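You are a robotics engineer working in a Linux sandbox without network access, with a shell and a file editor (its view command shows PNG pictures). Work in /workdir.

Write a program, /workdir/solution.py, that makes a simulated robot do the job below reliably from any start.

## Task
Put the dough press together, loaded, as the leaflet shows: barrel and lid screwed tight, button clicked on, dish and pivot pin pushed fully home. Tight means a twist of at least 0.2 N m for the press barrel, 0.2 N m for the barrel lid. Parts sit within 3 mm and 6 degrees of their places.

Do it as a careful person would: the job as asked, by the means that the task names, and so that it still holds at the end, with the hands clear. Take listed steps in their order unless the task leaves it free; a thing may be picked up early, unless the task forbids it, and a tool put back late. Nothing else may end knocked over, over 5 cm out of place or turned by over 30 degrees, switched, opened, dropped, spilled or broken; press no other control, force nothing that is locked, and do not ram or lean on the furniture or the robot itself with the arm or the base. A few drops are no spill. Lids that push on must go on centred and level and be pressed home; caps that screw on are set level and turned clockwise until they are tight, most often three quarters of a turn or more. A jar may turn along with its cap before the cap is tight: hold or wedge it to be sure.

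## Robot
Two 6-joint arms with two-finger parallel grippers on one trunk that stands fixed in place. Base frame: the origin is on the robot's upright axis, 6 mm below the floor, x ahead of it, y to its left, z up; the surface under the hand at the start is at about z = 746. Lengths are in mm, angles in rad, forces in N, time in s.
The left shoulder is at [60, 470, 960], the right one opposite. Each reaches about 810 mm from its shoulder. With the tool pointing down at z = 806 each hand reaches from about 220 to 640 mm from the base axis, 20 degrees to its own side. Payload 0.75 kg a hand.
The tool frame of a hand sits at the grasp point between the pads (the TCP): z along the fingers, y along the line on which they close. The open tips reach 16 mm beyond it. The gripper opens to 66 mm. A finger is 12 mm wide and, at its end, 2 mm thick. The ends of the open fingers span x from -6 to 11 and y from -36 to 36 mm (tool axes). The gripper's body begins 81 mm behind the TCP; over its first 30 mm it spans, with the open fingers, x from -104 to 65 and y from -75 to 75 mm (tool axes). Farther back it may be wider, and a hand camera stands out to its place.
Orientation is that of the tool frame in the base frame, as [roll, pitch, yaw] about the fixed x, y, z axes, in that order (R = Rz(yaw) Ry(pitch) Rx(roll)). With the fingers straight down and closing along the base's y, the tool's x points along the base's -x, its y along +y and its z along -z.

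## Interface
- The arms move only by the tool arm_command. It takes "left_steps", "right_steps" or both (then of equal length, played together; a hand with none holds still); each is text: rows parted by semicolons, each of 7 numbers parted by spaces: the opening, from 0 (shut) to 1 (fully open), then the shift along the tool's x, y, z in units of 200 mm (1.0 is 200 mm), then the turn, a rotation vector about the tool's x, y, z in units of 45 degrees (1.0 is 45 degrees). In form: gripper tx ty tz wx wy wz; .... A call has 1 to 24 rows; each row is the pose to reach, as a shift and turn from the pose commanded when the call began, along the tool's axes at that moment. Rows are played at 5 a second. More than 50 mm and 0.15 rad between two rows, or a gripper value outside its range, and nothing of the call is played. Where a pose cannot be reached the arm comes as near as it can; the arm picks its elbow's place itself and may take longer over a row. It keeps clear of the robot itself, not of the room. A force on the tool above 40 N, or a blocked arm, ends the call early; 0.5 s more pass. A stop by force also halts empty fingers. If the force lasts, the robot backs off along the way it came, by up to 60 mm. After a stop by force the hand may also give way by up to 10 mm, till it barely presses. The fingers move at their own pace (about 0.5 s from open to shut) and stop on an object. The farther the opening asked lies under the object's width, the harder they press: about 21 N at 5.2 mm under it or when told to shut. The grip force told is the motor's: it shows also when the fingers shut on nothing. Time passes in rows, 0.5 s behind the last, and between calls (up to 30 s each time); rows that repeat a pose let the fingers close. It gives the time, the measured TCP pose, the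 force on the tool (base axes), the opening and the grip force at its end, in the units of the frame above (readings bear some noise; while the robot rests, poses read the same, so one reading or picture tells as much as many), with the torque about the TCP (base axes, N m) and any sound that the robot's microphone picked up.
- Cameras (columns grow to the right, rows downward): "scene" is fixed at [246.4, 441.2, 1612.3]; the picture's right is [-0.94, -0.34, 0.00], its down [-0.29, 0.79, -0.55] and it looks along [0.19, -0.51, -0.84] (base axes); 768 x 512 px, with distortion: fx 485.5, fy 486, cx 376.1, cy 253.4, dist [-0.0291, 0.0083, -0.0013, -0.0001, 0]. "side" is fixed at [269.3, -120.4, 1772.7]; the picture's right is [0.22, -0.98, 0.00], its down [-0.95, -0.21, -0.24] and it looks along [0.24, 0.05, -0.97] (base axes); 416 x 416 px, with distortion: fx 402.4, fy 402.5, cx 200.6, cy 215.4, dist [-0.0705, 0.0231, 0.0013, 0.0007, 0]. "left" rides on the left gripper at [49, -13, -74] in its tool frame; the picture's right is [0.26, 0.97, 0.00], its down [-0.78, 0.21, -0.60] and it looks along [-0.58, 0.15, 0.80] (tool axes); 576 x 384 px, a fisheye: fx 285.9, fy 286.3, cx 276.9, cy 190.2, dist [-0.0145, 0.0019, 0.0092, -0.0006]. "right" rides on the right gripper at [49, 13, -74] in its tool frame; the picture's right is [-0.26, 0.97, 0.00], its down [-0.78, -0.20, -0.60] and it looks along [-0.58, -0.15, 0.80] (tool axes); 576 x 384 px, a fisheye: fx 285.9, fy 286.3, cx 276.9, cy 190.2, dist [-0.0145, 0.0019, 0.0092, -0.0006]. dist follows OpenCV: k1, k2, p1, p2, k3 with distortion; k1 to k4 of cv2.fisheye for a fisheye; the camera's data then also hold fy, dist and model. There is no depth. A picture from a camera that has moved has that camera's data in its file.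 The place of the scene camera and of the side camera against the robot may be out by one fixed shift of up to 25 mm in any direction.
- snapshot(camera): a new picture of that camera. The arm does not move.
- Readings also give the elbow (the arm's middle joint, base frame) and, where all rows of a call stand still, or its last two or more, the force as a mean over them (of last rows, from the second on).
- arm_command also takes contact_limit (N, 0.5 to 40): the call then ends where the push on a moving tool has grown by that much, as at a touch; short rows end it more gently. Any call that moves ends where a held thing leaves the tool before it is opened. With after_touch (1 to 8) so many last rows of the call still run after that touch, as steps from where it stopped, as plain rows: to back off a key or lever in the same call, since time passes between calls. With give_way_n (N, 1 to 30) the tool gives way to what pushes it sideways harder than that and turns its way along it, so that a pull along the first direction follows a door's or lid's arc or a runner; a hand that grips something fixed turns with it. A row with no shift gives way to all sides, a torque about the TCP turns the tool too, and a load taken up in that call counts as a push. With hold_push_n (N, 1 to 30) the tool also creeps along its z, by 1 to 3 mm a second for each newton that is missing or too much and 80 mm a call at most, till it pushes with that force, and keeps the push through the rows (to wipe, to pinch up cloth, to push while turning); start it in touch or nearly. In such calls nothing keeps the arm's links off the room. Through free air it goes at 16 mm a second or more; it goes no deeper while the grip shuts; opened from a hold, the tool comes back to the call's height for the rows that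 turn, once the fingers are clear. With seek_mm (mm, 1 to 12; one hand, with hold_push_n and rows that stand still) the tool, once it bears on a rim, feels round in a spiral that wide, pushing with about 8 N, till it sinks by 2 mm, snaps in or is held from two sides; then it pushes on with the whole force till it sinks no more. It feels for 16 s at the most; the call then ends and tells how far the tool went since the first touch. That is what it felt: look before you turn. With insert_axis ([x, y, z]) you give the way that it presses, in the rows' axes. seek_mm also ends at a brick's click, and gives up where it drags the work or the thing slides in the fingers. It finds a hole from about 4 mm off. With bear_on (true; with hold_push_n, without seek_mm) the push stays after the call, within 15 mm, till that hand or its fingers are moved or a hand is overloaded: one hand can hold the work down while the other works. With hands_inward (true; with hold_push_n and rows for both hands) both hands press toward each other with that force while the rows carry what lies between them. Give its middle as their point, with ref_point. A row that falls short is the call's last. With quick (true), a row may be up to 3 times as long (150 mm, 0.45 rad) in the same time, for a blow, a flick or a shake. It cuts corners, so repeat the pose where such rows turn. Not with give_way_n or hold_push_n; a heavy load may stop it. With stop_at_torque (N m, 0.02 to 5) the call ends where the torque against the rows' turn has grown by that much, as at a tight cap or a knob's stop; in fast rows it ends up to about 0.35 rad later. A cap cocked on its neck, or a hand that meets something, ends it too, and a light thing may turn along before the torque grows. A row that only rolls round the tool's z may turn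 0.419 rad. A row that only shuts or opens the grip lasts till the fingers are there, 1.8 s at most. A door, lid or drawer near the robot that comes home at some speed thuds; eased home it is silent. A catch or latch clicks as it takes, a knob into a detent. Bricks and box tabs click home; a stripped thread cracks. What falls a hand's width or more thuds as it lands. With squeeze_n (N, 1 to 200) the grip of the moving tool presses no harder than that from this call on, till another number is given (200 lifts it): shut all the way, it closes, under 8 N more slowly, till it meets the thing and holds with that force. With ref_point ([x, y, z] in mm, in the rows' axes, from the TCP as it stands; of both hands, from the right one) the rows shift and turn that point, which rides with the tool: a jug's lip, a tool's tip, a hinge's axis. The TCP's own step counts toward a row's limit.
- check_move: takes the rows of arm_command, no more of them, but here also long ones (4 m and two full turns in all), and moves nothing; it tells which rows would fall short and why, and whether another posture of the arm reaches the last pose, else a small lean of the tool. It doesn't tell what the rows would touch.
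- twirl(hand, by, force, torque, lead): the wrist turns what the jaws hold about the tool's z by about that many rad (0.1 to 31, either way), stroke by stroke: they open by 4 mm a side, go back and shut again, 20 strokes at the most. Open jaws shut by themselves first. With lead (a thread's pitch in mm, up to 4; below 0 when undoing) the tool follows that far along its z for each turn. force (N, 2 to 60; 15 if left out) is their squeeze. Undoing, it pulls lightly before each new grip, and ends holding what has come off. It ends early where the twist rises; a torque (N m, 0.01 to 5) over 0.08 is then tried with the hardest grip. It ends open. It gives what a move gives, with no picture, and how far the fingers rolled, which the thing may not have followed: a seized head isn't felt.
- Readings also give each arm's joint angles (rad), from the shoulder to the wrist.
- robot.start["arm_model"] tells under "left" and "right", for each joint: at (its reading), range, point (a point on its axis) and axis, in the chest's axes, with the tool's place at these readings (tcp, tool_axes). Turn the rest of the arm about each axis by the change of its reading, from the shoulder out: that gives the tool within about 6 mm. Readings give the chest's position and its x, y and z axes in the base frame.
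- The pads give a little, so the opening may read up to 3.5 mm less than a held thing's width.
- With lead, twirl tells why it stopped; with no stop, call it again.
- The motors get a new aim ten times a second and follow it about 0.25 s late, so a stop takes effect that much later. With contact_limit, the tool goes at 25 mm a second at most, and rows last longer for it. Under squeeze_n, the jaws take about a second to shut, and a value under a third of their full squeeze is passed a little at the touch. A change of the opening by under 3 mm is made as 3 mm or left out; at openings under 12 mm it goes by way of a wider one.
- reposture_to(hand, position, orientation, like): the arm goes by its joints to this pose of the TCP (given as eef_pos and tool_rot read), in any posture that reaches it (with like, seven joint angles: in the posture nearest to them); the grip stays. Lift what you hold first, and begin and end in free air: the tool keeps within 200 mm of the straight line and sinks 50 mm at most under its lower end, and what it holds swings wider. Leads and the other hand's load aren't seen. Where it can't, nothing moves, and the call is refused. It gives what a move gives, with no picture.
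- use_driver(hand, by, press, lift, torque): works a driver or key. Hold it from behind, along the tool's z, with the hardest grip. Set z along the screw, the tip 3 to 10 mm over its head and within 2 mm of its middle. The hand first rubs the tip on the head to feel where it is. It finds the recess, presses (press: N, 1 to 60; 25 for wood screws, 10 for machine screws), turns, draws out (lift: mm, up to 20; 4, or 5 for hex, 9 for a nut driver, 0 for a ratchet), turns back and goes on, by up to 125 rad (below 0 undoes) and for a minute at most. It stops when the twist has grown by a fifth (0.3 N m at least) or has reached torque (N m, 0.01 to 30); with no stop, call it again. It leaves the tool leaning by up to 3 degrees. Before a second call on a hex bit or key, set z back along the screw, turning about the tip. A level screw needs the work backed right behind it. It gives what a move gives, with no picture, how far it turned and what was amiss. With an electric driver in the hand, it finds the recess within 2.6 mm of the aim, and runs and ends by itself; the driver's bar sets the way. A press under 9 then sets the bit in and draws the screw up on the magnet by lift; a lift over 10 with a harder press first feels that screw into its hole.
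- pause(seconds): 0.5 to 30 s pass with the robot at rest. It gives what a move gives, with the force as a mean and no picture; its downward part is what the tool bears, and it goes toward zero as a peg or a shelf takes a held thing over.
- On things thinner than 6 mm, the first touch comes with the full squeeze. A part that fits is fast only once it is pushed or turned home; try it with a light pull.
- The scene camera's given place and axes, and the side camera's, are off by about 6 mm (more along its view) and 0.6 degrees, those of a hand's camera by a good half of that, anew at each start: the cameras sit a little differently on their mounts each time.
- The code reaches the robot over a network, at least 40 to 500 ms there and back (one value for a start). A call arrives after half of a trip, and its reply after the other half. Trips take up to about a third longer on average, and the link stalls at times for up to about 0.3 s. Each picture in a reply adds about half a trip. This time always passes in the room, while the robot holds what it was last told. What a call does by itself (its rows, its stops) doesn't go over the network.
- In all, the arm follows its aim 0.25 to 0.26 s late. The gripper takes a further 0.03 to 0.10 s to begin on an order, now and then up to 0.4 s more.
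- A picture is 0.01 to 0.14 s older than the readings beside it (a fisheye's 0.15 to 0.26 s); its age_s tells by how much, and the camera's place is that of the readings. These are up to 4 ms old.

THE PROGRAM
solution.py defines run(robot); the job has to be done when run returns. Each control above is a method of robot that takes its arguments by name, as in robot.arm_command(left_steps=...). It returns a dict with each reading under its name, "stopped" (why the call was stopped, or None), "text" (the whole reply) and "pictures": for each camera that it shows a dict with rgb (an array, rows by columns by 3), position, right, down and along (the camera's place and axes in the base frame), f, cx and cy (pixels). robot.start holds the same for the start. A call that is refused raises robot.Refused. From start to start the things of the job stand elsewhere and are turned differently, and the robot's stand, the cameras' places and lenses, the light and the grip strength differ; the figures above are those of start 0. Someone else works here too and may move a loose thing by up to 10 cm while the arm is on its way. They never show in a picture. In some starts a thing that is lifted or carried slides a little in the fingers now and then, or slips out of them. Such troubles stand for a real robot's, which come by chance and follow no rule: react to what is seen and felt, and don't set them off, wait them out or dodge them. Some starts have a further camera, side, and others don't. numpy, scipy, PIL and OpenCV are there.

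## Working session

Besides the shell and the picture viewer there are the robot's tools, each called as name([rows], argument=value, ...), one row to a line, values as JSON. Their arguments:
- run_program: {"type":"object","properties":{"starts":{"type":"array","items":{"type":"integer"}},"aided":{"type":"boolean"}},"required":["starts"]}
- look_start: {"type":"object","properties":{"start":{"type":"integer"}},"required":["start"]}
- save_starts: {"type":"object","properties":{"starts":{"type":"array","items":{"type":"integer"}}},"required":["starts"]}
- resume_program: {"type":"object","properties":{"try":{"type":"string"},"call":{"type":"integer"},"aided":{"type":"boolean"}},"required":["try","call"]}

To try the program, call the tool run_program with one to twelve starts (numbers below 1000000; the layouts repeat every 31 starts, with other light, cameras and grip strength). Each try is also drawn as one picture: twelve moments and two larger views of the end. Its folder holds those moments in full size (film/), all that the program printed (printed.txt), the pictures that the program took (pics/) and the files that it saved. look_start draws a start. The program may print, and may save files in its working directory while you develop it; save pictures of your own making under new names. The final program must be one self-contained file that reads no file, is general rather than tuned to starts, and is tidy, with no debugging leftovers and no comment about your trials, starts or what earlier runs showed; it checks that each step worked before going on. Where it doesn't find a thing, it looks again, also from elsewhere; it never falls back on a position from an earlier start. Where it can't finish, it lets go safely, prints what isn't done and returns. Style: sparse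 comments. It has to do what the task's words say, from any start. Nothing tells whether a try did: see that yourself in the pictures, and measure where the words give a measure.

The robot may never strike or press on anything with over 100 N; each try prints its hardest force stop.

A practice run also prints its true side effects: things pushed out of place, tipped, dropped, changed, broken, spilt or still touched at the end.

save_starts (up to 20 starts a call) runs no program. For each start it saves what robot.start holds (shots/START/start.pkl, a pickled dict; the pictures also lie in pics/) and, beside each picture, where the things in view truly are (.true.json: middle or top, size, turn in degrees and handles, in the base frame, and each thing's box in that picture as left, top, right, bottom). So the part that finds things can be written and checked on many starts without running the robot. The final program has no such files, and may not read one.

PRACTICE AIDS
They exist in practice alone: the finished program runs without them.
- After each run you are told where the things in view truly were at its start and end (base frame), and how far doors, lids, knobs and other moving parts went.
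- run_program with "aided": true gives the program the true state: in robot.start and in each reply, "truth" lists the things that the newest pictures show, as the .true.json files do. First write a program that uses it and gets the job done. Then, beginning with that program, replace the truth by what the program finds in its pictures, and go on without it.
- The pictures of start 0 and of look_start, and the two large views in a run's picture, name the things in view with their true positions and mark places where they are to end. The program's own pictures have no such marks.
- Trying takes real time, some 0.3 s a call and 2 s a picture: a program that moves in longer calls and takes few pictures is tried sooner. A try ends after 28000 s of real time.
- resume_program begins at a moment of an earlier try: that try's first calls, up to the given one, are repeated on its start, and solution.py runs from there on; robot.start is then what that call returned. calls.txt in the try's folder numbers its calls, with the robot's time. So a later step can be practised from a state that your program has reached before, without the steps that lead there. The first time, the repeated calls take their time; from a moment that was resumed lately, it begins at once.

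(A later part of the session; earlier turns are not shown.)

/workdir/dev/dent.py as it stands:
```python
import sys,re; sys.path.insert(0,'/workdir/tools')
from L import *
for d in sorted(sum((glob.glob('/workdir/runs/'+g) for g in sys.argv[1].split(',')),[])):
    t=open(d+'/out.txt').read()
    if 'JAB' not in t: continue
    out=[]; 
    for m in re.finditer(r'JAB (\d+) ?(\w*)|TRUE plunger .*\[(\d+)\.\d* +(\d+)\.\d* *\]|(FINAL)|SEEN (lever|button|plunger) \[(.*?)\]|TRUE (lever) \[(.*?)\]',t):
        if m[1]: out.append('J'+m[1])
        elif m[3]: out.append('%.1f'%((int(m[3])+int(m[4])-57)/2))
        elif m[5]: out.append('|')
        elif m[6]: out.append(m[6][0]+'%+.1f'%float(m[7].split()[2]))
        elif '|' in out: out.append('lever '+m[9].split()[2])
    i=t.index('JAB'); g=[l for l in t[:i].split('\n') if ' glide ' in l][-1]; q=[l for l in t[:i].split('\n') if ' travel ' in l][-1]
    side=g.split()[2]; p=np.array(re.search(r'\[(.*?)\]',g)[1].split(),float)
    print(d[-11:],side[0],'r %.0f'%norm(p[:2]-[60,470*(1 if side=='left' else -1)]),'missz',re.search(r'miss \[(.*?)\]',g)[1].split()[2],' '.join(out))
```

run_program(starts=[62,67,68,71,72,73,74,75,80,83,84,93], aided=true)

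```text
start 62: the program ran to its end; ended at 1350 s after 680 calls; force stops 0; side effects: none; picture: runs/056_start62/film.png
truly, at the start (base frame, mm): dough press stand middle [558.0, -52.0, 849.0], turned -101.0 degrees; catch dish middle [458.0, 271.0, 755.0], turned -40.0 degrees; noodle die middle [495.0, 123.0, 753.0], turned 66.0 degrees; dough roll middle [599.0, 165.0, 771.0], turned -88.0 degrees; plunger middle [412.0, -390.0, 775.0], turned 133.0 degrees; press lever middle [608.0, -270.0, 757.0], turned -75.0 degrees; pivot pin middle [510.0, -209.0, 760.0], turned -115.0 degrees; press barrel middle [376.0, -3.0, 775.0], turned 116.0 degrees; barrel lid middle [410.0, -109.0, 756.0], turned 169.0 degrees; thrust button middle [627.0, 77.0, 754.0], turned 143.0 degrees; pin cradle middle [508.0, -210.0, 754.0], turned -114.0 degrees; dough saucer middle [599.0, 165.0, 753.0], turned -88.0 degrees
truly, at the end (base frame, mm): dough press stand middle [445.0, 55.0, 849.0], turned -63.0 degrees; catch dish middle [420.0, 66.0, 770.0], turned -63.0 degrees; noodle die middle [439.0, 77.0, 818.0], turned 116.0 degrees; dough roll middle [441.0, 79.0, 845.0], turned -102.0 degrees; plunger middle [439.0, 77.0, 893.0], turned 65.0 degrees; press lever middle [433.0, 91.0, 938.0], turned -63.0 degrees; pivot pin middle [467.0, 11.0, 939.0], turned -65.0 degrees; press barrel middle [439.0, 77.0, 846.0], turned 57.0 degrees; barrel lid middle [439.0, 77.0, 888.0], turned 121.0 degrees; thrust button middle [439.0, 77.0, 922.0], turned 140.0 degrees; folded teal t-shirt middle [549.0, 467.0, 776.0]; folded grey t-shirt middle [543.0, 461.0, 756.0]; pink tray middle [430.0, -621.0, 761.0], turned -91.0 degrees; blue tiffin tin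 middle [630.0, -530.0, 767.0], turned -1.0 degrees; pin cradle middle [508.0, -210.0, 754.0], turned -113.0 degrees; dough saucer middle [599.0, 165.0, 753.0], turned -88.0 degrees

start 67: the program ran to its end; ended at 1507 s after 776 calls; force stops 1, the hardest at 40 N; side effects: none; picture: runs/056_start67/film.png
truly, at the start (base frame, mm): dough press stand middle [428.0, 53.0, 847.0], turned 85.0 degrees; catch dish middle [521.0, 240.0, 752.0], turned 94.0 degrees; noodle die middle [342.0, 374.0, 751.0], turned -101.0 degrees; dough roll middle [462.0, 366.0, 769.0], turned -96.0 degrees; plunger middle [297.0, 159.0, 772.0], turned -87.0 degrees; press lever middle [552.0, -161.0, 755.0], turned -99.0 degrees; pivot pin middle [457.0, -166.0, 758.0], turned -126.0 degrees; press barrel middle [377.0, 245.0, 772.0], turned -93.0 degrees; barrel lid middle [273.0, -168.0, 753.0], turned 11.0 degrees; thrust button middle [275.0, 43.0, 752.0], turned 93.0 degrees; pin cradle middle [454.0, -166.0, 752.0], turned -125.0 degrees; dough saucer middle [462.0, 366.0, 750.0], turned -96.0 degrees; leaflet middle [744.0, 47.0, 876.0], turned -98.0 degrees; blue tiffin tin middle [514.0, -404.0, 765.0], turned -5.0 degrees; pink tray middle [309.0, -481.0, 759.0], turned -95.0 degrees; folded teal t-shirt middle [502.0, 596.0, 773.0]
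truly, at the end (base frame, mm): dough press stand middle [415.0, 68.0, 847.0], turned -18.0 degrees; catch dish middle [390.0, 58.0, 767.0], turned 162.0 degrees; noodle die middle [395.0, 79.0, 816.0], turned 175.0 degrees; dough roll middle [394.0, 79.0, 843.0], turned -126.0 degrees; plunger middle [395.0, 80.0, 890.0], turned -62.0 degrees; press lever middle [381.0, 84.0, 935.0], turned -18.0 degrees; pivot pin middle [462.0, 52.0, 937.0], turned -20.0 degrees; press barrel middle [395.0, 79.0, 844.0], turned 168.0 degrees; barrel lid middle [395.0, 79.0, 886.0], turned -84.0 degrees; thrust button middle [395.0, 80.0, 919.0], turned 118.0 degrees; pink tray middle [309.0, -481.0, 759.0], turned -95.0 degrees; dough saucer middle [462.0, 366.0, 750.0], turned -96.0 degrees; blue tiffin tin middle [514.0, -404.0, 765.0], turned -5.0 degrees; tiffin lid middle [500.0, -563.0, 758.0], turned -95.0 degrees; folded teal t-shirt middle [502.0, 596.0, 773.0]; folded grey t-shirt middle [496.0, 591.0, 753.0]

start 68: the program ran to its end; ended at 1628 s after 907 calls; force stops 0; side effects: none; picture: runs/056_start68/film.png
truly, at the start (base frame, mm): dough press stand middle [546.0, 27.0, 844.0], turned -85.0 degrees; catch dish middle [291.0, 255.0, 749.0], turned 170.0 degrees; noodle die middle [402.0, 37.0, 748.0], turned -41.0 degrees; dough roll middle [423.0, 233.0, 766.0], turned -104.0 degrees; plunger middle [291.0, -33.0, 769.0], turned -118.0 degrees; press lever middle [516.0, -252.0, 752.0], turned -76.0 degrees; pivot pin middle [314.0, -253.0, 755.0], turned -89.0 degrees; press barrel middle [270.0, 64.0, 769.0], turned 158.0 degrees; barrel lid middle [398.0, -176.0, 750.0], turned -109.0 degrees; thrust button middle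 [289.0, -144.0, 749.0], turned 148.0 degrees; pin cradle middle [312.0, -254.0, 749.0], turned -88.0 degrees; dough saucer middle [423.0, 233.0, 747.0], turned -104.0 degrees; blue tiffin tin middle [499.0, -521.0, 762.0], turned -3.0 degrees; leaflet middle [739.0, -61.0, 873.0], turned -94.0 degrees; pink tray middle [295.0, -605.0, 756.0], turned -93.0 degrees
truly, at the end (base frame, mm): dough press stand middle [415.0, 34.0, 844.0], turned -41.0 degrees; catch dish middle [386.0, 37.0, 764.0], turned -41.0 degrees; noodle die middle [402.0, 52.0, 813.0], turned -85.0 degrees; plunger middle [401.0, 53.0, 889.0], turned -71.0 degrees; press lever middle [262.0, 58.0, 751.0], turned -90.0 degrees; pivot pin middle [314.0, -253.0, 755.0], turned -89.0 degrees; press barrel middle [401.0, 53.0, 841.0], turned -130.0 degrees; barrel lid middle [401.0, 53.0, 883.0], turned 47.0 degrees; thrust button middle [401.0, 53.0, 917.0], turned 166.0 degrees; folded teal t-shirt middle [459.0, 478.0, 770.0]; folded grey t-shirt middle [453.0, 472.0, 750.0]; blue tiffin tin middle [499.0, -521.0, 762.0], turned -3.0 degrees; pink tray middle [295.0, -605.0, 756.0], turned -93.0 degrees; pin cradle middle [312.0, -254.0, 749.0], turned -88.0 degrees; dough saucer middle [423.0, 233.0, 747.0], turned -104.0 degrees; tiffin lid middle [489.0, -681.0, 755.0], turned -93.0 degrees
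Gave up because the lever cannot be rolled over. Not done: the lever, the pin.

start 71: the program ran to its end; ended at 1193 s after 607 calls; force stops 1, the hardest at 40 N; side effects: none; picture: runs/056_start71/film.png
truly, at the start (base frame, mm): dough press stand middle [381.0, 22.0, 851.0], turned 172.0 degrees; catch dish middle [409.0, 331.0, 757.0], turned -169.0 degrees; noodle die middle [599.0, 169.0, 755.0], turned 66.0 degrees; dough roll middle [591.0, 318.0, 773.0], turned -84.0 degrees; plunger middle [356.0, 188.0, 777.0], turned -16.0 degrees; press lever middle [595.0, -128.0, 759.0], turned -120.0 degrees; pivot pin middle [478.0, -204.0, 762.0], turned -111.0 degrees; press barrel middle [633.0, 43.0, 777.0], turned 106.0 degrees; barrel lid middle [328.0, -188.0, 758.0], turned -174.0 degrees; thrust button middle [439.0, 185.0, 756.0], turned -92.0 degrees; pin cradle middle [475.0, -204.0, 756.0], turned -110.0 degrees; dough saucer middle [591.0, 318.0, 755.0], turned -84.0 degrees
truly, at the end (base frame, mm): dough press stand middle [401.0, 17.0, 851.0], turned -76.0 degrees; catch dish middle [379.0, 35.0, 772.0], turned -76.0 degrees; noodle die middle [400.0, 40.0, 820.0], turned 74.0 degrees; dough roll middle [401.0, 39.0, 848.0], turned -111.0 degrees; plunger middle [400.0, 41.0, 896.0], turned -19.0 degrees; press lever middle [397.0, 56.0, 942.0], turned -76.0 degrees; pivot pin middle [412.0, -31.0, 942.0], turned -79.0 degrees; press barrel middle [400.0, 41.0, 848.0], turned 48.0 degrees; barrel lid middle [400.0, 41.0, 890.0], turned -134.0 degrees; thrust button middle [400.0, 41.0, 926.0], turned -109.0 degrees; pink tray middle [408.0, -512.0, 763.0], turned -89.0 degrees; folded teal t-shirt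 middle [484.0, 580.0, 778.0]; folded grey t-shirt middle [478.0, 574.0, 758.0]; blue tiffin tin middle [604.0, -413.0, 769.0], turned 1.0 degrees; pin cradle middle [475.0, -203.0, 756.0], turned -110.0 degrees; dough saucer middle [591.0, 318.0, 755.0], turned -84.0 degrees

start 72: the program ran to its end; ended at 1764 s after 957 calls; force stops 0; side effects: none; picture: runs/056_start72/film.png
truly, at the start (base frame, mm): dough press stand middle [464.0, 6.0, 851.0], turned -93.0 degrees; catch dish middle [316.0, 68.0, 757.0], turned -69.0 degrees; noodle die middle [386.0, 222.0, 756.0], turned -91.0 degrees; dough roll middle [584.0, 285.0, 773.0], turned -94.0 degrees; plunger middle [325.0, -126.0, 777.0], turned 132.0 degrees; press lever middle [581.0, -217.0, 760.0], turned -72.0 degrees; pivot pin middle [359.0, -238.0, 762.0], turned -62.0 degrees; press barrel middle [507.0, 166.0, 777.0], turned -61.0 degrees; barrel lid middle [473.0, -182.0, 758.0], turned -94.0 degrees; thrust button middle [587.0, 164.0, 757.0], turned -128.0 degrees; pin cradle middle [357.0, -241.0, 756.0], turned -61.0 degrees; dough saucer middle [584.0, 285.0, 755.0], turned -94.0 degrees; leaflet middle [762.0, 77.0, 881.0], turned -94.0 degrees
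truly, at the end (base frame, mm): dough press stand middle [385.0, 7.0, 851.0], turned -67.0 degrees; catch dish middle [361.0, 21.0, 772.0], turned -67.0 degrees; noodle die middle [381.0, 29.0, 821.0], turned -80.0 degrees; dough roll middle [382.0, 29.0, 848.0], turned -124.0 degrees; plunger middle [380.0, 30.0, 896.0], turned 175.0 degrees; press lever middle [373.0, 49.0, 941.0], turned -67.0 degrees; pivot pin middle [359.0, -238.0, 762.0], turned -62.0 degrees; press barrel middle [380.0, 30.0, 849.0], turned 38.0 degrees; barrel lid middle [380.0, 30.0, 890.0], turned -41.0 degrees; thrust button middle [380.0, 30.0, 925.0], turned -144.0 degrees; folded teal t-shirt middle [499.0, 523.0, 778.0]; pink tray middle [339.0, -560.0, 763.0], turned -93.0 degrees; folded grey t-shirt middle [493.0, 517.0, 758.0]; blue tiffin tin middle [542.0, -476.0, 769.0], turned -3.0 degrees; pin cradle middle [357.0, -241.0, 756.0], turned -61.0 degrees; tiffin lid middle [533.0, -636.0, 762.0], turned -93.0 degrees
Gave up because the lever is not where it was. Not done: the lever, the pin.

start 73: the program ran to its end; ended at 1104 s after 618 calls; force stops 0; side effects: none; picture: runs/056_start73/film.png
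truly, at the start (base frame, mm): dough press stand middle [460.0, -56.0, 839.0], turned -92.0 degrees; catch dish middle [303.0, 89.0, 745.0], turned 145.0 degrees; noodle die middle [313.0, -71.0, 744.0], turned 74.0 degrees; dough roll middle [455.0, 232.0, 761.0], turned -100.0 degrees; plunger middle [453.0, 95.0, 765.0], turned -19.0 degrees; press lever middle [602.0, -183.0, 748.0], turned -96.0 degrees; pivot pin middle [423.0, -282.0, 750.0], turned -123.0 degrees; press barrel middle [576.0, 101.0, 765.0], turned 127.0 degrees; barrel lid middle [605.0, -357.0, 746.0], turned -80.0 degrees; thrust button middle [271.0, -285.0, 745.0], turned -155.0 degrees; pin cradle middle [420.0, -282.0, 744.0], turned -122.0 degrees; blue tiffin tin middle [582.0, -500.0, 757.0], turned 2.0 degrees; pink tray middle [388.0, -603.0, 751.0], turned -88.0 degrees; dough saucer middle [455.0, 232.0, 743.0], turned -100.0 degrees
truly, at the end (base frame, mm): dough press stand middle [404.0, -29.0, 839.0], turned -64.0 degrees; catch dish middle [379.0, -15.0, 760.0], turned -64.0 degrees; noodle die middle [400.0, -7.0, 809.0], turned -170.0 degrees; dough roll middle [399.0, -6.0, 836.0], turned -122.0 degrees; plunger middle [400.0, -6.0, 884.0], turned -29.0 degrees; press lever middle [393.0, 8.0, 929.0], turned -64.0 degrees; pivot pin middle [425.0, -74.0, 929.0], turned -67.0 degrees; press barrel middle [399.0, -7.0, 837.0], turned 60.0 degrees; barrel lid middle [399.0, -7.0, 879.0], turned -87.0 degrees; thrust button middle [400.0, -6.0, 913.0], turned 138.0 degrees; folded teal t-shirt middle [446.0, 491.0, 766.0]; folded grey t-shirt middle [441.0, 484.0, 746.0]; pin cradle middle [420.0, -282.0, 744.0], turned -122.0 degrees; pink tray middle [388.0, -603.0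, 751.0], turned -88.0 degrees; blue tiffin tin middle [582.0, -500.0, 757.0], turned 2.0 degrees; dough saucer middle [455.0, 232.0, 743.0], turned -100.0 degrees

start 74: the program ran to its end; ended at 1496 s after 729 calls; force stops 0; side effects: none; picture: runs/056_start74/film.png
truly, at the start (base frame, mm): dough press stand middle [387.0, 135.0, 837.0], turned -178.0 degrees; catch dish middle [261.0, 389.0, 743.0], turned -77.0 degrees; noodle die middle [262.0, 137.0, 742.0], turned -176.0 degrees; dough roll middle [449.0, 292.0, 759.0], turned -70.0 degrees; plunger middle [236.0, 20.0, 763.0], turned 158.0 degrees; press lever middle [513.0, -140.0, 746.0], turned -88.0 degrees; pivot pin middle [394.0, -117.0, 748.0], turned -112.0 degrees; press barrel middle [306.0, 280.0, 763.0], turned -174.0 degrees; barrel lid middle [418.0, -13.0, 744.0], turned 161.0 degrees; thrust button middle [205.0, -91.0, 743.0], turned 168.0 degrees; pin cradle middle [391.0, -117.0, 742.0], turned -111.0 degrees; dough saucer middle [449.0, 292.0, 741.0], turned -70.0 degrees
truly, at the end (base frame, mm): dough press stand middle [424.0, 23.0, 837.0], turned -106.0 degrees; catch dish middle [412.0, 48.0, 758.0], turned 74.0 degrees; noodle die middle [434.0, 43.0, 807.0], turned -121.0 degrees; dough roll middle [436.0, 42.0, 833.0], turned -70.0 degrees; plunger middle [435.0, 43.0, 881.0], turned -102.0 degrees; press lever middle [440.0, 58.0, 926.0], turned -106.0 degrees; pivot pin middle [410.0, -24.0, 928.0], turned -110.0 degrees; press barrel middle [435.0, 43.0, 835.0], turned -15.0 degrees; barrel lid middle [435.0, 43.0, 877.0], turned -133.0 degrees; thrust button middle [435.0, 43.0, 910.0], turned 62.0 degrees; pink tray middle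 [320.0, -511.0, 749.0], turned -88.0 degrees; folded teal t-shirt middle [374.0, 583.0, 764.0]; blue tiffin tin middle [514.0, -408.0, 755.0], turned 2.0 degrees; folded grey t-shirt middle [369.0, 576.0, 744.0]; dough saucer middle [449.0, 292.0, 741.0], turned -70.0 degrees; tiffin lid middle [521.0, -568.0, 748.0], turned -88.0 degrees

start 75: the program ran to its end; ended at 1253 s after 647 calls; force stops 0; side effects: none; picture: runs/056_start75/film.png
truly, at the start (base frame, mm): dough press stand middle [548.0, -45.0, 852.0], turned -103.0 degrees; catch dish middle [423.0, 121.0, 757.0], turned -5.0 degrees; noodle die middle [336.0, 7.0, 756.0], turned -132.0 degrees; dough roll middle [603.0, 216.0, 774.0], turned -116.0 degrees; plunger middle [367.0, -90.0, 777.0], turned -65.0 degrees; press lever middle [677.0, -274.0, 760.0], turned -92.0 degrees; pivot pin middle [539.0, -270.0, 763.0], turned -129.0 degrees; press barrel middle [691.0, -68.0, 778.0], turned -144.0 degrees; barrel lid middle [383.0, -186.0, 759.0], turned -18.0 degrees; thrust button middle [490.0, -175.0, 757.0], turned -102.0 degrees; pin cradle middle [536.0, -270.0, 757.0], turned -127.0 degrees; blue tiffin tin middle [575.0, -525.0, 770.0], turned -6.0 degrees; dough saucer middle [603.0, 216.0, 755.0], turned -116.0 degrees; pink tray middle [368.0, -599.0, 764.0], turned -96.0 degrees
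truly, at the end (base frame, mm): dough press stand middle [423.0, 25.0, 852.0], turned -61.0 degrees; catch dish middle [397.0, 38.0, 772.0], turned 119.0 degrees; noodle die middle [416.0, 47.0, 821.0], turned 14.0 degrees; dough roll middle [415.0, 49.0, 848.0], turned -125.0 degrees; plunger middle [416.0, 47.0, 897.0], turned -65.0 degrees; press lever middle [410.0, 61.0, 943.0], turned -61.0 degrees; pivot pin middle [446.0, -19.0, 943.0], turned -63.0 degrees; press barrel middle [416.0, 47.0, 849.0], turned -141.0 degrees; barrel lid middle [416.0, 47.0, 891.0], turned 44.0 degrees; thrust button middle [417.0, 47.0, 927.0], turned -29.0 degrees; pink tray middle [368.0, -599.0, 764.0], turned -96.0 degrees; folded teal t-shirt middle [581.0, 475.0, 779.0]; folded grey t-shirt middle [575.0, 469.0, 759.0]; blue tiffin tin middle [575.0, -525.0, 770.0], turned -6.0 degrees; pin cradle middle [536.0, -270.0, 757.0], turned -127.0 degrees; tiffin lid middle [558.0, -684.0, 763.0], turned -96.0 degrees

start 80: the program ran to its end; ended at 1347 s after 640 calls; force stops 0; side effects: none; picture: runs/056_start80/film.png
truly, at the start (base frame, mm): dough press stand middle [454.0, 86.0, 836.0], turned -28.0 degrees; catch dish middle [341.0, 364.0, 741.0], turned -172.0 degrees; noodle die middle [292.0, 135.0, 740.0], turned 178.0 degrees; dough roll middle [489.0, 282.0, 758.0], turned -122.0 degrees; plunger middle [342.0, -188.0, 761.0], turned -137.0 degrees; press lever middle [653.0, -119.0, 744.0], turned -89.0 degrees; pivot pin middle [395.0, -93.0, 747.0], turned -92.0 degrees; press barrel middle [648.0, 46.0, 762.0], turned -118.0 degrees; barrel lid middle [527.0, -91.0, 742.0], turned -110.0 degrees; thrust button middle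 [427.0, -205.0, 741.0], turned 161.0 degrees; dough saucer middle [489.0, 282.0, 739.0], turned -122.0 degrees; pin cradle middle [392.0, -95.0, 741.0], turned -90.0 degrees
truly, at the end (base frame, mm): dough press stand middle [441.0, 72.0, 836.0], turned -45.0 degrees; catch dish middle [413.0, 76.0, 756.0], turned 135.0 degrees; noodle die middle [429.0, 91.0, 805.0], turned 75.0 degrees; dough roll middle [427.0, 92.0, 832.0], turned -137.0 degrees; plunger middle [429.0, 92.0, 880.0], turned -37.0 degrees; press lever middle [418.0, 103.0, 925.0], turned -45.0 degrees; pivot pin middle [476.0, 37.0, 926.0], turned -47.0 degrees; press barrel middle [429.0, 91.0, 833.0], turned -139.0 degrees; barrel lid middle [429.0, 91.0, 875.0], turned 168.0 degrees; thrust button middle [429.0, 92.0, 909.0], turned -109.0 degrees; pink tray middle [413.0, -522.0, 748.0], turned -89.0 degrees; folded teal t-shirt middle [492.0, 570.0, 762.0]; folded grey t-shirt middle [487.0, 564.0, 743.0]; dough saucer middle [489.0, 282.0, 739.0], turned -122.0 degrees; blue tiffin tin middle [609.0, -423.0, 754.0], turned 1.0 degrees; tiffin lid middle [612.0, -583.0, 747.0], turned -89.0 degrees

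start 83: the program ran to its end; ended at 1818 s after 907 calls; force stops 0; side effects: none; picture: runs/056_start83/film.png
truly, at the start (base frame, mm): dough press stand middle [529.0, 161.0, 835.0], turned -88.0 degrees; catch dish middle [426.0, 422.0, 741.0], turned -81.0 degrees; noodle die middle [373.0, 253.0, 740.0], turned 139.0 degrees; dough roll middle [561.0, 342.0, 757.0], turned -90.0 degrees; plunger middle [350.0, -124.0, 761.0], turned -21.0 degrees; press lever middle [541.0, -44.0, 744.0], turned -95.0 degrees; pivot pin middle [443.0, -136.0, 746.0], turned -101.0 degrees; press barrel middle [334.0, 102.0, 761.0], turned -12.0 degrees; barrel lid middle [473.0, -16.0, 742.0], turned 19.0 degrees; thrust button middle [616.0, -184.0, 741.0], turned -136.0 degrees; pin cradle middle [440.0, -137.0, 740.0], turned -100.0 degrees; blue tiffin tin middle [543.0, -376.0, 753.0], turned -5.0 degrees; pink tray middle [337.0, -453.0, 747.0], turned -95.0 degrees
truly, at the end (base frame, mm): dough press stand middle [414.0, 88.0, 835.0], turned -51.0 degrees; catch dish middle [387.0, 95.0, 756.0], turned -51.0 degrees; noodle die middle [403.0, 108.0, 805.0], turned 84.0 degrees; dough roll middle [402.0, 109.0, 831.0], turned -113.0 degrees; plunger middle [404.0, 108.0, 879.0], turned -12.0 degrees; press lever middle [394.0, 121.0, 924.0], turned -51.0 degrees; pivot pin middle [445.0, 49.0, 926.0], turned -51.0 degrees; press barrel middle [403.0, 108.0, 833.0], turned 52.0 degrees; barrel lid middle [403.0, 108.0, 874.0], turned 64.0 degrees; thrust button middle [404.0, 108.0, 908.0], turned -172.0 degrees; pink tray middle [337.0, -453.0, 747.0], turned -95.0 degrees; blue tiffin tin middle [543.0, -376.0, 753.0], turned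 -5.0 degrees; tiffin lid middle [529.0, -535.0, 746.0], turned -95.0 degrees; dough saucer middle [561.0, 342.0, 739.0], turned -90.0 degrees; folded teal t-shirt middle [533.0, 624.0, 762.0]; folded grey t-shirt middle [527.0, 619.0, 742.0]

start 84: the program ran to its end; ended at 2109 s after 1058 calls; force stops 0; side effects: none; picture: runs/056_start84/film.png
truly, at the start (base frame, mm): dough press stand middle [486.0, 87.0, 841.0], turned 91.0 degrees; catch dish middle [377.0, 326.0, 747.0], turned -98.0 degrees; noodle die middle [270.0, 254.0, 746.0], turned 124.0 degrees; dough roll middle [505.0, 271.0, 763.0], turned -106.0 degrees; plunger middle [362.0, -61.0, 767.0], turned 121.0 degrees; press lever middle [519.0, -200.0, 750.0], turned -109.0 degrees; pivot pin middle [375.0, -186.0, 752.0], turned -129.0 degrees; press barrel middle [307.0, 105.0, 767.0], turned -83.0 degrees; barrel lid middle [264.0, -122.0, 748.0], turned -63.0 degrees; thrust button middle [377.0, 201.0, 747.0], turned -122.0 degrees; blue tiffin tin middle [492.0, -456.0, 759.0], turned -5.0 degrees; pink tray middle [286.0, -533.0, 753.0], turned -95.0 degrees; tiffin lid middle [477.0, -616.0, 752.0], turned -95.0 degrees; dough saucer middle [505.0, 271.0, 745.0], turned -106.0 degrees; pin cradle middle [372.0, -185.0, 746.0], turned -128.0 degrees
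truly, at the end (base frame, mm): dough press stand middle [424.0, -11.0, 841.0], turned -43.0 degrees; catch dish middle [391.0, -12.0, 762.0], turned -43.0 degrees; noodle die middle [412.0, 8.0, 811.0], turned -15.0 degrees; dough roll middle [411.0, 8.0, 837.0], turned -121.0 degrees; plunger middle [411.0, 8.0, 885.0], turned 106.0 degrees; press lever middle [402.0, 22.0, 930.0], turned -46.0 degrees; pivot pin middle [460.0, -45.0, 932.0], turned -46.0 degrees; press barrel middle [411.0, 8.0, 839.0], turned -153.0 degrees; barrel lid middle [411.0, 8.0, 880.0], turned 90.0 degrees; thrust button middle [411.0, 8.0, 914.0], turned -75.0 degrees; blue tiffin tin middle [492.0, -456.0, 759.0], turned -5.0 degrees; folded teal t-shirt middle [484.0, 544.0, 768.0]; pink tray middle [286.0, -533.0, 753.0], turned -95.0 degrees; folded grey t-shirt middle [478.0, 538.0, 748.0]; tiffin lid middle [477.0, -616.0, 752.0], turned -95.0 degrees; dough saucer middle [505.0, 271.0, 745.0], turned -106.0 degrees
Gave up because the pin cannot be lifted. Not done: the pin.

start 93: the program ran to its end; ended at 1547 s after 735 calls; force stops 0; side effects: none; picture: runs/056_start93/film.png
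truly, at the start (base frame, mm): dough press stand middle [558.0, -52.0, 849.0], turned -101.0 degrees; catch dish middle [458.0, 271.0, 755.0], turned -40.0 degrees; noodle die middle [495.0, 123.0, 753.0], turned 66.0 degrees; dough roll middle [599.0, 165.0, 771.0], turned -88.0 degrees; plunger middle [412.0, -390.0, 775.0], turned 133.0 degrees; press lever middle [608.0, -270.0, 757.0], turned -75.0 degrees; pivot pin middle [510.0, -209.0, 760.0], turned -115.0 degrees; press barrel middle [376.0, -3.0, 775.0], turned 116.0 degrees; barrel lid middle [410.0, -109.0, 756.0], turned 169.0 degrees; thrust button middle [627.0, 77.0, 754.0], turned 143.0 degrees; dough saucer middle [599.0, 165.0, 753.0], turned -88.0 degrees; pin cradle middle [508.0, -210.0, 754.0], turned -114.0 degrees
truly, at the end (base frame, mm): dough press stand middle [446.0, 30.0, 849.0], turned -59.0 degrees; catch dish middle [420.0, 41.0, 770.0], turned 121.0 degrees; noodle die middle [439.0, 51.0, 818.0], turned -29.0 degrees; dough roll middle [437.0, 51.0, 845.0], turned -104.0 degrees; plunger middle [438.0, 52.0, 893.0], turned 74.0 degrees; press lever middle [431.0, 66.0, 938.0], turned -59.0 degrees; pivot pin middle [471.0, -12.0, 939.0], turned -61.0 degrees; press barrel middle [438.0, 52.0, 846.0], turned 71.0 degrees; barrel lid middle [438.0, 52.0, 888.0], turned 49.0 degrees; thrust button middle [438.0, 52.0, 922.0], turned 115.0 degrees; folded teal t-shirt middle [549.0, 467.0, 776.0]; folded grey t-shirt middle [543.0, 461.0, 756.0]; pink tray middle [430.0, -621.0, 761.0], turned -91.0 degrees; blue tiffin tin middle [630.0, -530.0, 767.0], turned -1.0 degrees; pin cradle middle [508.0, -210.0, 754.0], turned -114.0 degrees; dough saucer middle [599.0, 165.0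, 753.0], turned -88.0 degrees
```

```bash
cd /workdir && wc -l src/* && python3 tools/sum.py '056*'
```

```text
   115 src/a_math.py
   215 src/b_solids.py
    40 src/c_hand.py
   222 src/d_track.py
   198 src/e_arm.py
    55 src/f_calibration.py
    88 src/g_parts.py
   113 src/h_bench.py
   112 src/i_sight.py
   155 src/ia_survey.py
   243 src/j_handling.py
   366 src/k_steps.py
   194 src/l_stand.py
    86 src/m_run.py
    81 src/y_debug.py
  2283 total
056_start62 ~bar ~lid ~die ~bar ~bar sta@216 dis[1.0 -0.5 0.5] dis@250 die@273 ~bar T0.35 bar@409 dou@434 plu@465 T0.37 lid@569 J32 but@603 ~lev lev[0.4 -0.1 -1.0] lev@649 pin[-0.4 -0.0 -0.1] pin@678
056_start67 ~but ~bar ~plu 
  !127 'stopped in row 8 (left hand): the force on the tool passed its limit at 40 N (the readings are from after the stop)') place_stand>make_stroke>glide>follow>send
   sta@209 dis[-0.2 -0.3 0.9] dis@245 die@272 ~bar T0.38 bar@508 dou@534 plu@562 T0.51 lid@660 J32 but@694 ~lev lev[-1.4 -0.4 -1.8] lev@745 pin[-0.6 -0.8 -0.3] pin@774
056_start68 ~bar 
  !53 'the barrel is not where it was') place_stand>set_aside>pick>take_hold
   ~bar 
  !97 'stopped in row 6 (left hand): the held thing left the tool') place_stand>set_aside>pick>glide>follow>send
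   ~bar ~die ~plu 
  !190 'stopped in row 5 (right hand): the held thing left the tool') place_stand>set_aside>pick>glide>follow>send
   ~die ~plu sta@275 dis[-1.6 -1.1 0.8] dis@314 die@336 T0.39 bar@440 dou@465 plu@492 T0.46 lid@593 J32 but@628 ~lev 
  !636 'stopped in row 6 (right hand): the held thing left the tool') lay_lever_in>fetch_lever>fetch>set_aside>pick>glide>follow>send
   ~lev ~lev 
  !701 'the lever cannot be rolled over') lay_lever_in>fetch_lever>roll_lever_over
   ~lev 
  !751 'the lever cannot be rolled over') lay_lever_in>fetch_lever>roll_lever_over
   ~lev 
  !801 'the lever cannot be rolled over') lay_lever_in>fetch_lever>roll_lever_over
   ~lev 
  !852 'the lever cannot be rolled over') lay_lever_in>fetch_lever>roll_lever_over
   ~lev 
  !903 'the lever cannot be rolled over') lay_lever_in>fetch_lever>roll_lever_over
  
056_start71 
  !83 'stopped in row 8 (left hand): the force on the tool passed its limit at 40 N (the readings are from after the stop)') place_stand>make_stroke>glide>follow>send
   sta@191 dis[-0.0 -0.2 0.4] dis@226 die@251 <bar T0.38 bar@361 dou@386 plu@413 T0.4 lid@511 J32 but@545 lev[0.3 -0.2 0.2] lev@576 pin[-0.3 -0.3 -0.1] pin@605
056_start72 ~dis sta@93 
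  !96 'the dish is not where it was') slide_dish_in>fetch>pick>take_hold
   dis[-1.4 -0.1 0.5] dis@166 
  !176 'stopped in row 7 (left hand): the held thing left the tool') seat_die>lower>line_up>travel>follow>send
   die@237 ~bar T0.41 bar@472 dou@500 plu@532 T0.44 lid@639 J32 but@673 ~lev c4 lev[-8.6 0.3 0.4] 
  !732 'the lever is not in its place') lay_lever_in>unfit
   lev[-4.3 -0.2 -1.2] 
  !806 'the lever is not in its place') lay_lever_in>unfit
   
  !845 'the lever is not where it was') lay_lever_in>fetch_lever>fetch>pick>take_hold
   
  !881 'the lever is not where it was') lay_lever_in>fetch_lever>fetch>pick>take_hold
   
  !915 'the lever is not where it was') lay_lever_in>fetch_lever>fetch>pick>take_hold
   
  !953 'the lever is not where it was') lay_lever_in>fetch_lever>fetch>pick>take_hold
  
056_start73 ~dis ~die ~plu sta@119 dis[-1.0 0.1 0.2] dis@154 die@176 T0.04 T0.04 T0.09 T0.06 T0.42 bar@318 dou@342 plu@370 T0.07 T0.03 T0.07 T0.07 T0.09 T0.08 T0.42 lid@525 J32 but@556 lev[0.2 -0.3 -1.6] lev@588 pin[-0.7 -0.8 -0.1] pin@616
056_start74 ~bar 
  !53 'the barrel is not where it was') place_stand>set_aside>pick>take_hold
   ~lid ~die sta@160 dis[1.3 -0.1 0.2] dis@194 die@216 T0.07 T0.14 ~bar T0.42 bar@461 dou@485 plu@513 T0.43 lid@613 J32 but@647 ~lev lev[0.6 -0.1 -0.9] lev@693 pin[-0.6 -0.1 -0.0] pin@727
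056_start75 ~but ~dis ~die ~plu 
  !113 'the plunger is not where it was') place_stand>set_aside>pick>take_hold
   ~plu sta@198 dis[-1.8 -0.2 0.7] dis@233 die@259 <bar T0.4 bar@366 dou@391 plu@426 T0.46 lid@528 J32 but@559 <lev ~lev lev[0.6 -0.1 -0.6] lev@617 pin[-0.1 -0.0 0.0] pin@645
056_start80 sta@77 dis[-0.2 -0.6 0.6] dis@114 die@137 <bar <bar ~lid T0.4 bar@273 dou@298 
  !301 'the plunger is not where it was') insert_plunger>lower>fetch>pick>take_hold
   plu@367 
  !375 'stopped in row 6 (right hand): the held thing left the tool') screw_lid_on>lower>fetch>pick>glide>follow>send
   T0.4 lid@518 J32 but@551 <lev ~lev lev[0.8 -0.1 -1.6] lev@609 pin[-0.4 -0.3 -0.0] pin@638
056_start83 ~bar ~lid ~bar sta@126 dis[-0.5 -0.0 0.6] dis@163 die@186 ~bar 
  !313 'stopped in row 6 (right hand): the held thing left the tool') screw_barrel_on>fetch>set_aside>set_down>travel>follow>send
   ~bar T0.15 T0.19 T0.66 bar@605 dou@630 plu@660 ~lid T0.35 lid@780 J32 but@814 ~lev lev[0.2 -0.5 -1.8] lev@861 pin[-0.5 -1.7 -0.3] pin[0.3 0.1 0.1] pin@905
056_start84 ~bar ~but ~plu ~lid sta@181 dis[-1.2 -0.3 1.2] dis@216 die@242 T0.39 bar@337 dou@362 plu@389 T0.4 lid@494 J32 but@528 ~lev lev[-1.1 -0.5 -2.6] lev@575 pin[-0.3 -11.9 -0.1] 
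  !607 'the pin is not in its place') push_pin_home>offset_seen>inspect>unfit
   c14 
  !694 'the pin cannot be lifted') push_pin_home>fetch>pick
   c13 
  !780 'the pin cannot be lifted') push_pin_home>fetch>pick
   c14 
  !876 'the pin cannot be lifted') push_pin_home>fetch>pick
   c15 
  !961 'the pin cannot be lifted') push_pin_home>fetch>pick
   c13 
  !1054 'the pin cannot be lifted') push_pin_home>fetch>pick
  
056_start93 ~bar ~lid ~die ~bar ~die ~bar sta@258 dis[-0.2 -0.3 0.6] dis@294 die@320 ~bar T0.38 bar@453 dou@478 plu@505 T0.36 T0.62 lid@623 J32 but@657 ~lev lev[-0.2 0.1 -1.0] lev@704 pin[-0.3 -0.2 -0.1] pin@733
```

```bash
cd /workdir && python3 dev/dent.py '056*'; python3 dev/knocks.py '056*'
```

```text
056_start62 l r 544 missz 0.9 140.0 136.0 135.0 134.0 132.0 128.0 127.0 126.5 126.0 p+6.7 126.0 b+0.5 J32 119.0 l-1.1 | 118.5 lever 192.
056_start67 l r 522 missz -1.34 140.0 135.5 133.0 130.0 128.0 125.5 123.0 123.0 p+4.1 123.0 b+0.8 J32 119.0 l-1.8 | 118.0 lever 191.
056_start68 l r 540 missz 0.07 138.0 133.0 130.0 126.0 123.0 120.0 119.5 p+0.4 119.5 b-0.1 J32 119.0 | 119.0 lever 10.
056_start71 l r 552 missz -0.31 138.0 133.0 130.0 128.0 126.5 125.0 125.0 p+5.4 125.0 b+2.0 J32 118.0 l+0.2 | 120.0 lever 194.
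056_start72 l r 532 missz -1.89 137.0 136.0 135.0 132.5 131.5 127.5 126.0 125.0 125.0 p+4.4 125.0 b+0.7 J32 119.0 l+0.4 l-1.3 | 119.0 lever 193.
056_start73 r r 572 missz 2.41 139.0 136.0 136.0 129.5 124.5 121.5 121.5 p+1.2 121.5 b-1.0 J32 120.0 l-1.7 | 119.0 lever 193.
056_start74 l r 560 missz 2.32 140.5 137.5 136.0 135.0 132.0 129.0 127.0 127.0 p+7.9 127.0 b-1.6 J32 120.0 l-0.9 | 119.0 lever 192.
056_start75 l r 555 missz -0.75 137.5 135.5 134.0 131.5 129.5 128.0 125.5 124.5 122.5 120.5 p+1.6 120.5 b+0.2 J32 119.0 l-0.7 | 119.0 lever 194.
056_start80 l r 526 missz 0.01 139.5 136.0 130.5 129.0 126.5 124.0 121.0 119.5 p+0.2 119.5 b-0.7 J32 119.0 l-1.6 | 118.0 lever 192.
056_start83 l r 495 missz 0.46 140.5 136.0 134.0 132.0 131.0 127.0 124.5 122.5 121.5 p+1.6 121.5 b+0.6 J32 120.0 l-1.8 | 118.5 lever 192.
056_start84 l r 537 missz 0.98 140.0 135.5 131.5 128.5 125.0 120.0 120.0 p-0.8 120.0 b-0.5 J32 119.0 l-2.6 | 119.0 lever 192.
056_start93 l r 561 missz 1.58 140.0 136.0 131.0 127.0 124.5 122.0 120.5 p+0.8 120.5 b-0.3 J32 120.0 l-1.1 | 118.0 lever 192.
056_start62 stand@672 glide/pin 6
056_start67 stand@124 STOP/stand 11
056_start71 stand@5 travel/stand 85; stand@80 STOP/stand 23; stand@599 glide/pin 5
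056_start72 dish@95 travel/dish 76
056_start74 barrel@52 travel/stand 56; stand@721 glide/pin 8
056_start75 plunger@112 travel/stand 98
056_start80 plunger@300 travel/plunger 88
056_start83 dish@128 travel/dish 30; stand@884 glide/pin 5
056_start84 stand@684 glide/pin 6; stand@687 glide/pin 7; stand@689 glide/pin 7; stand@755 glide/pin 5; stand@757 glide/pin 7; stand@764 glide/pin 5; stand@767 glide/pin 6; stand@770 glide/pin 6; stand@771 glide/pin 8; stand@847 glide/pin 5; stand@853 glide/pin 5; stand@857 glide/pin 6; stand@862 glide/pin 5; stand@863 glide/pin 5; stand@864 glide/pin 6; stand@867 glide/pin 6; stand@870 glide/pin 8; stand@871 glide/pin 5; stand@932 glide/pin 5; stand@939 glide/pin 8; stand@942 glide/pin 9; stand@945 glide/pin 9; stand@946 glide/pin 9; stand@951 glide/pin 9; stand@952 glide/pin 10; stand@955 glide/pin 10; stand@956 glide/pin 11; stand@1048 glide/pin 5; stand@1049 glide/pin 7
```

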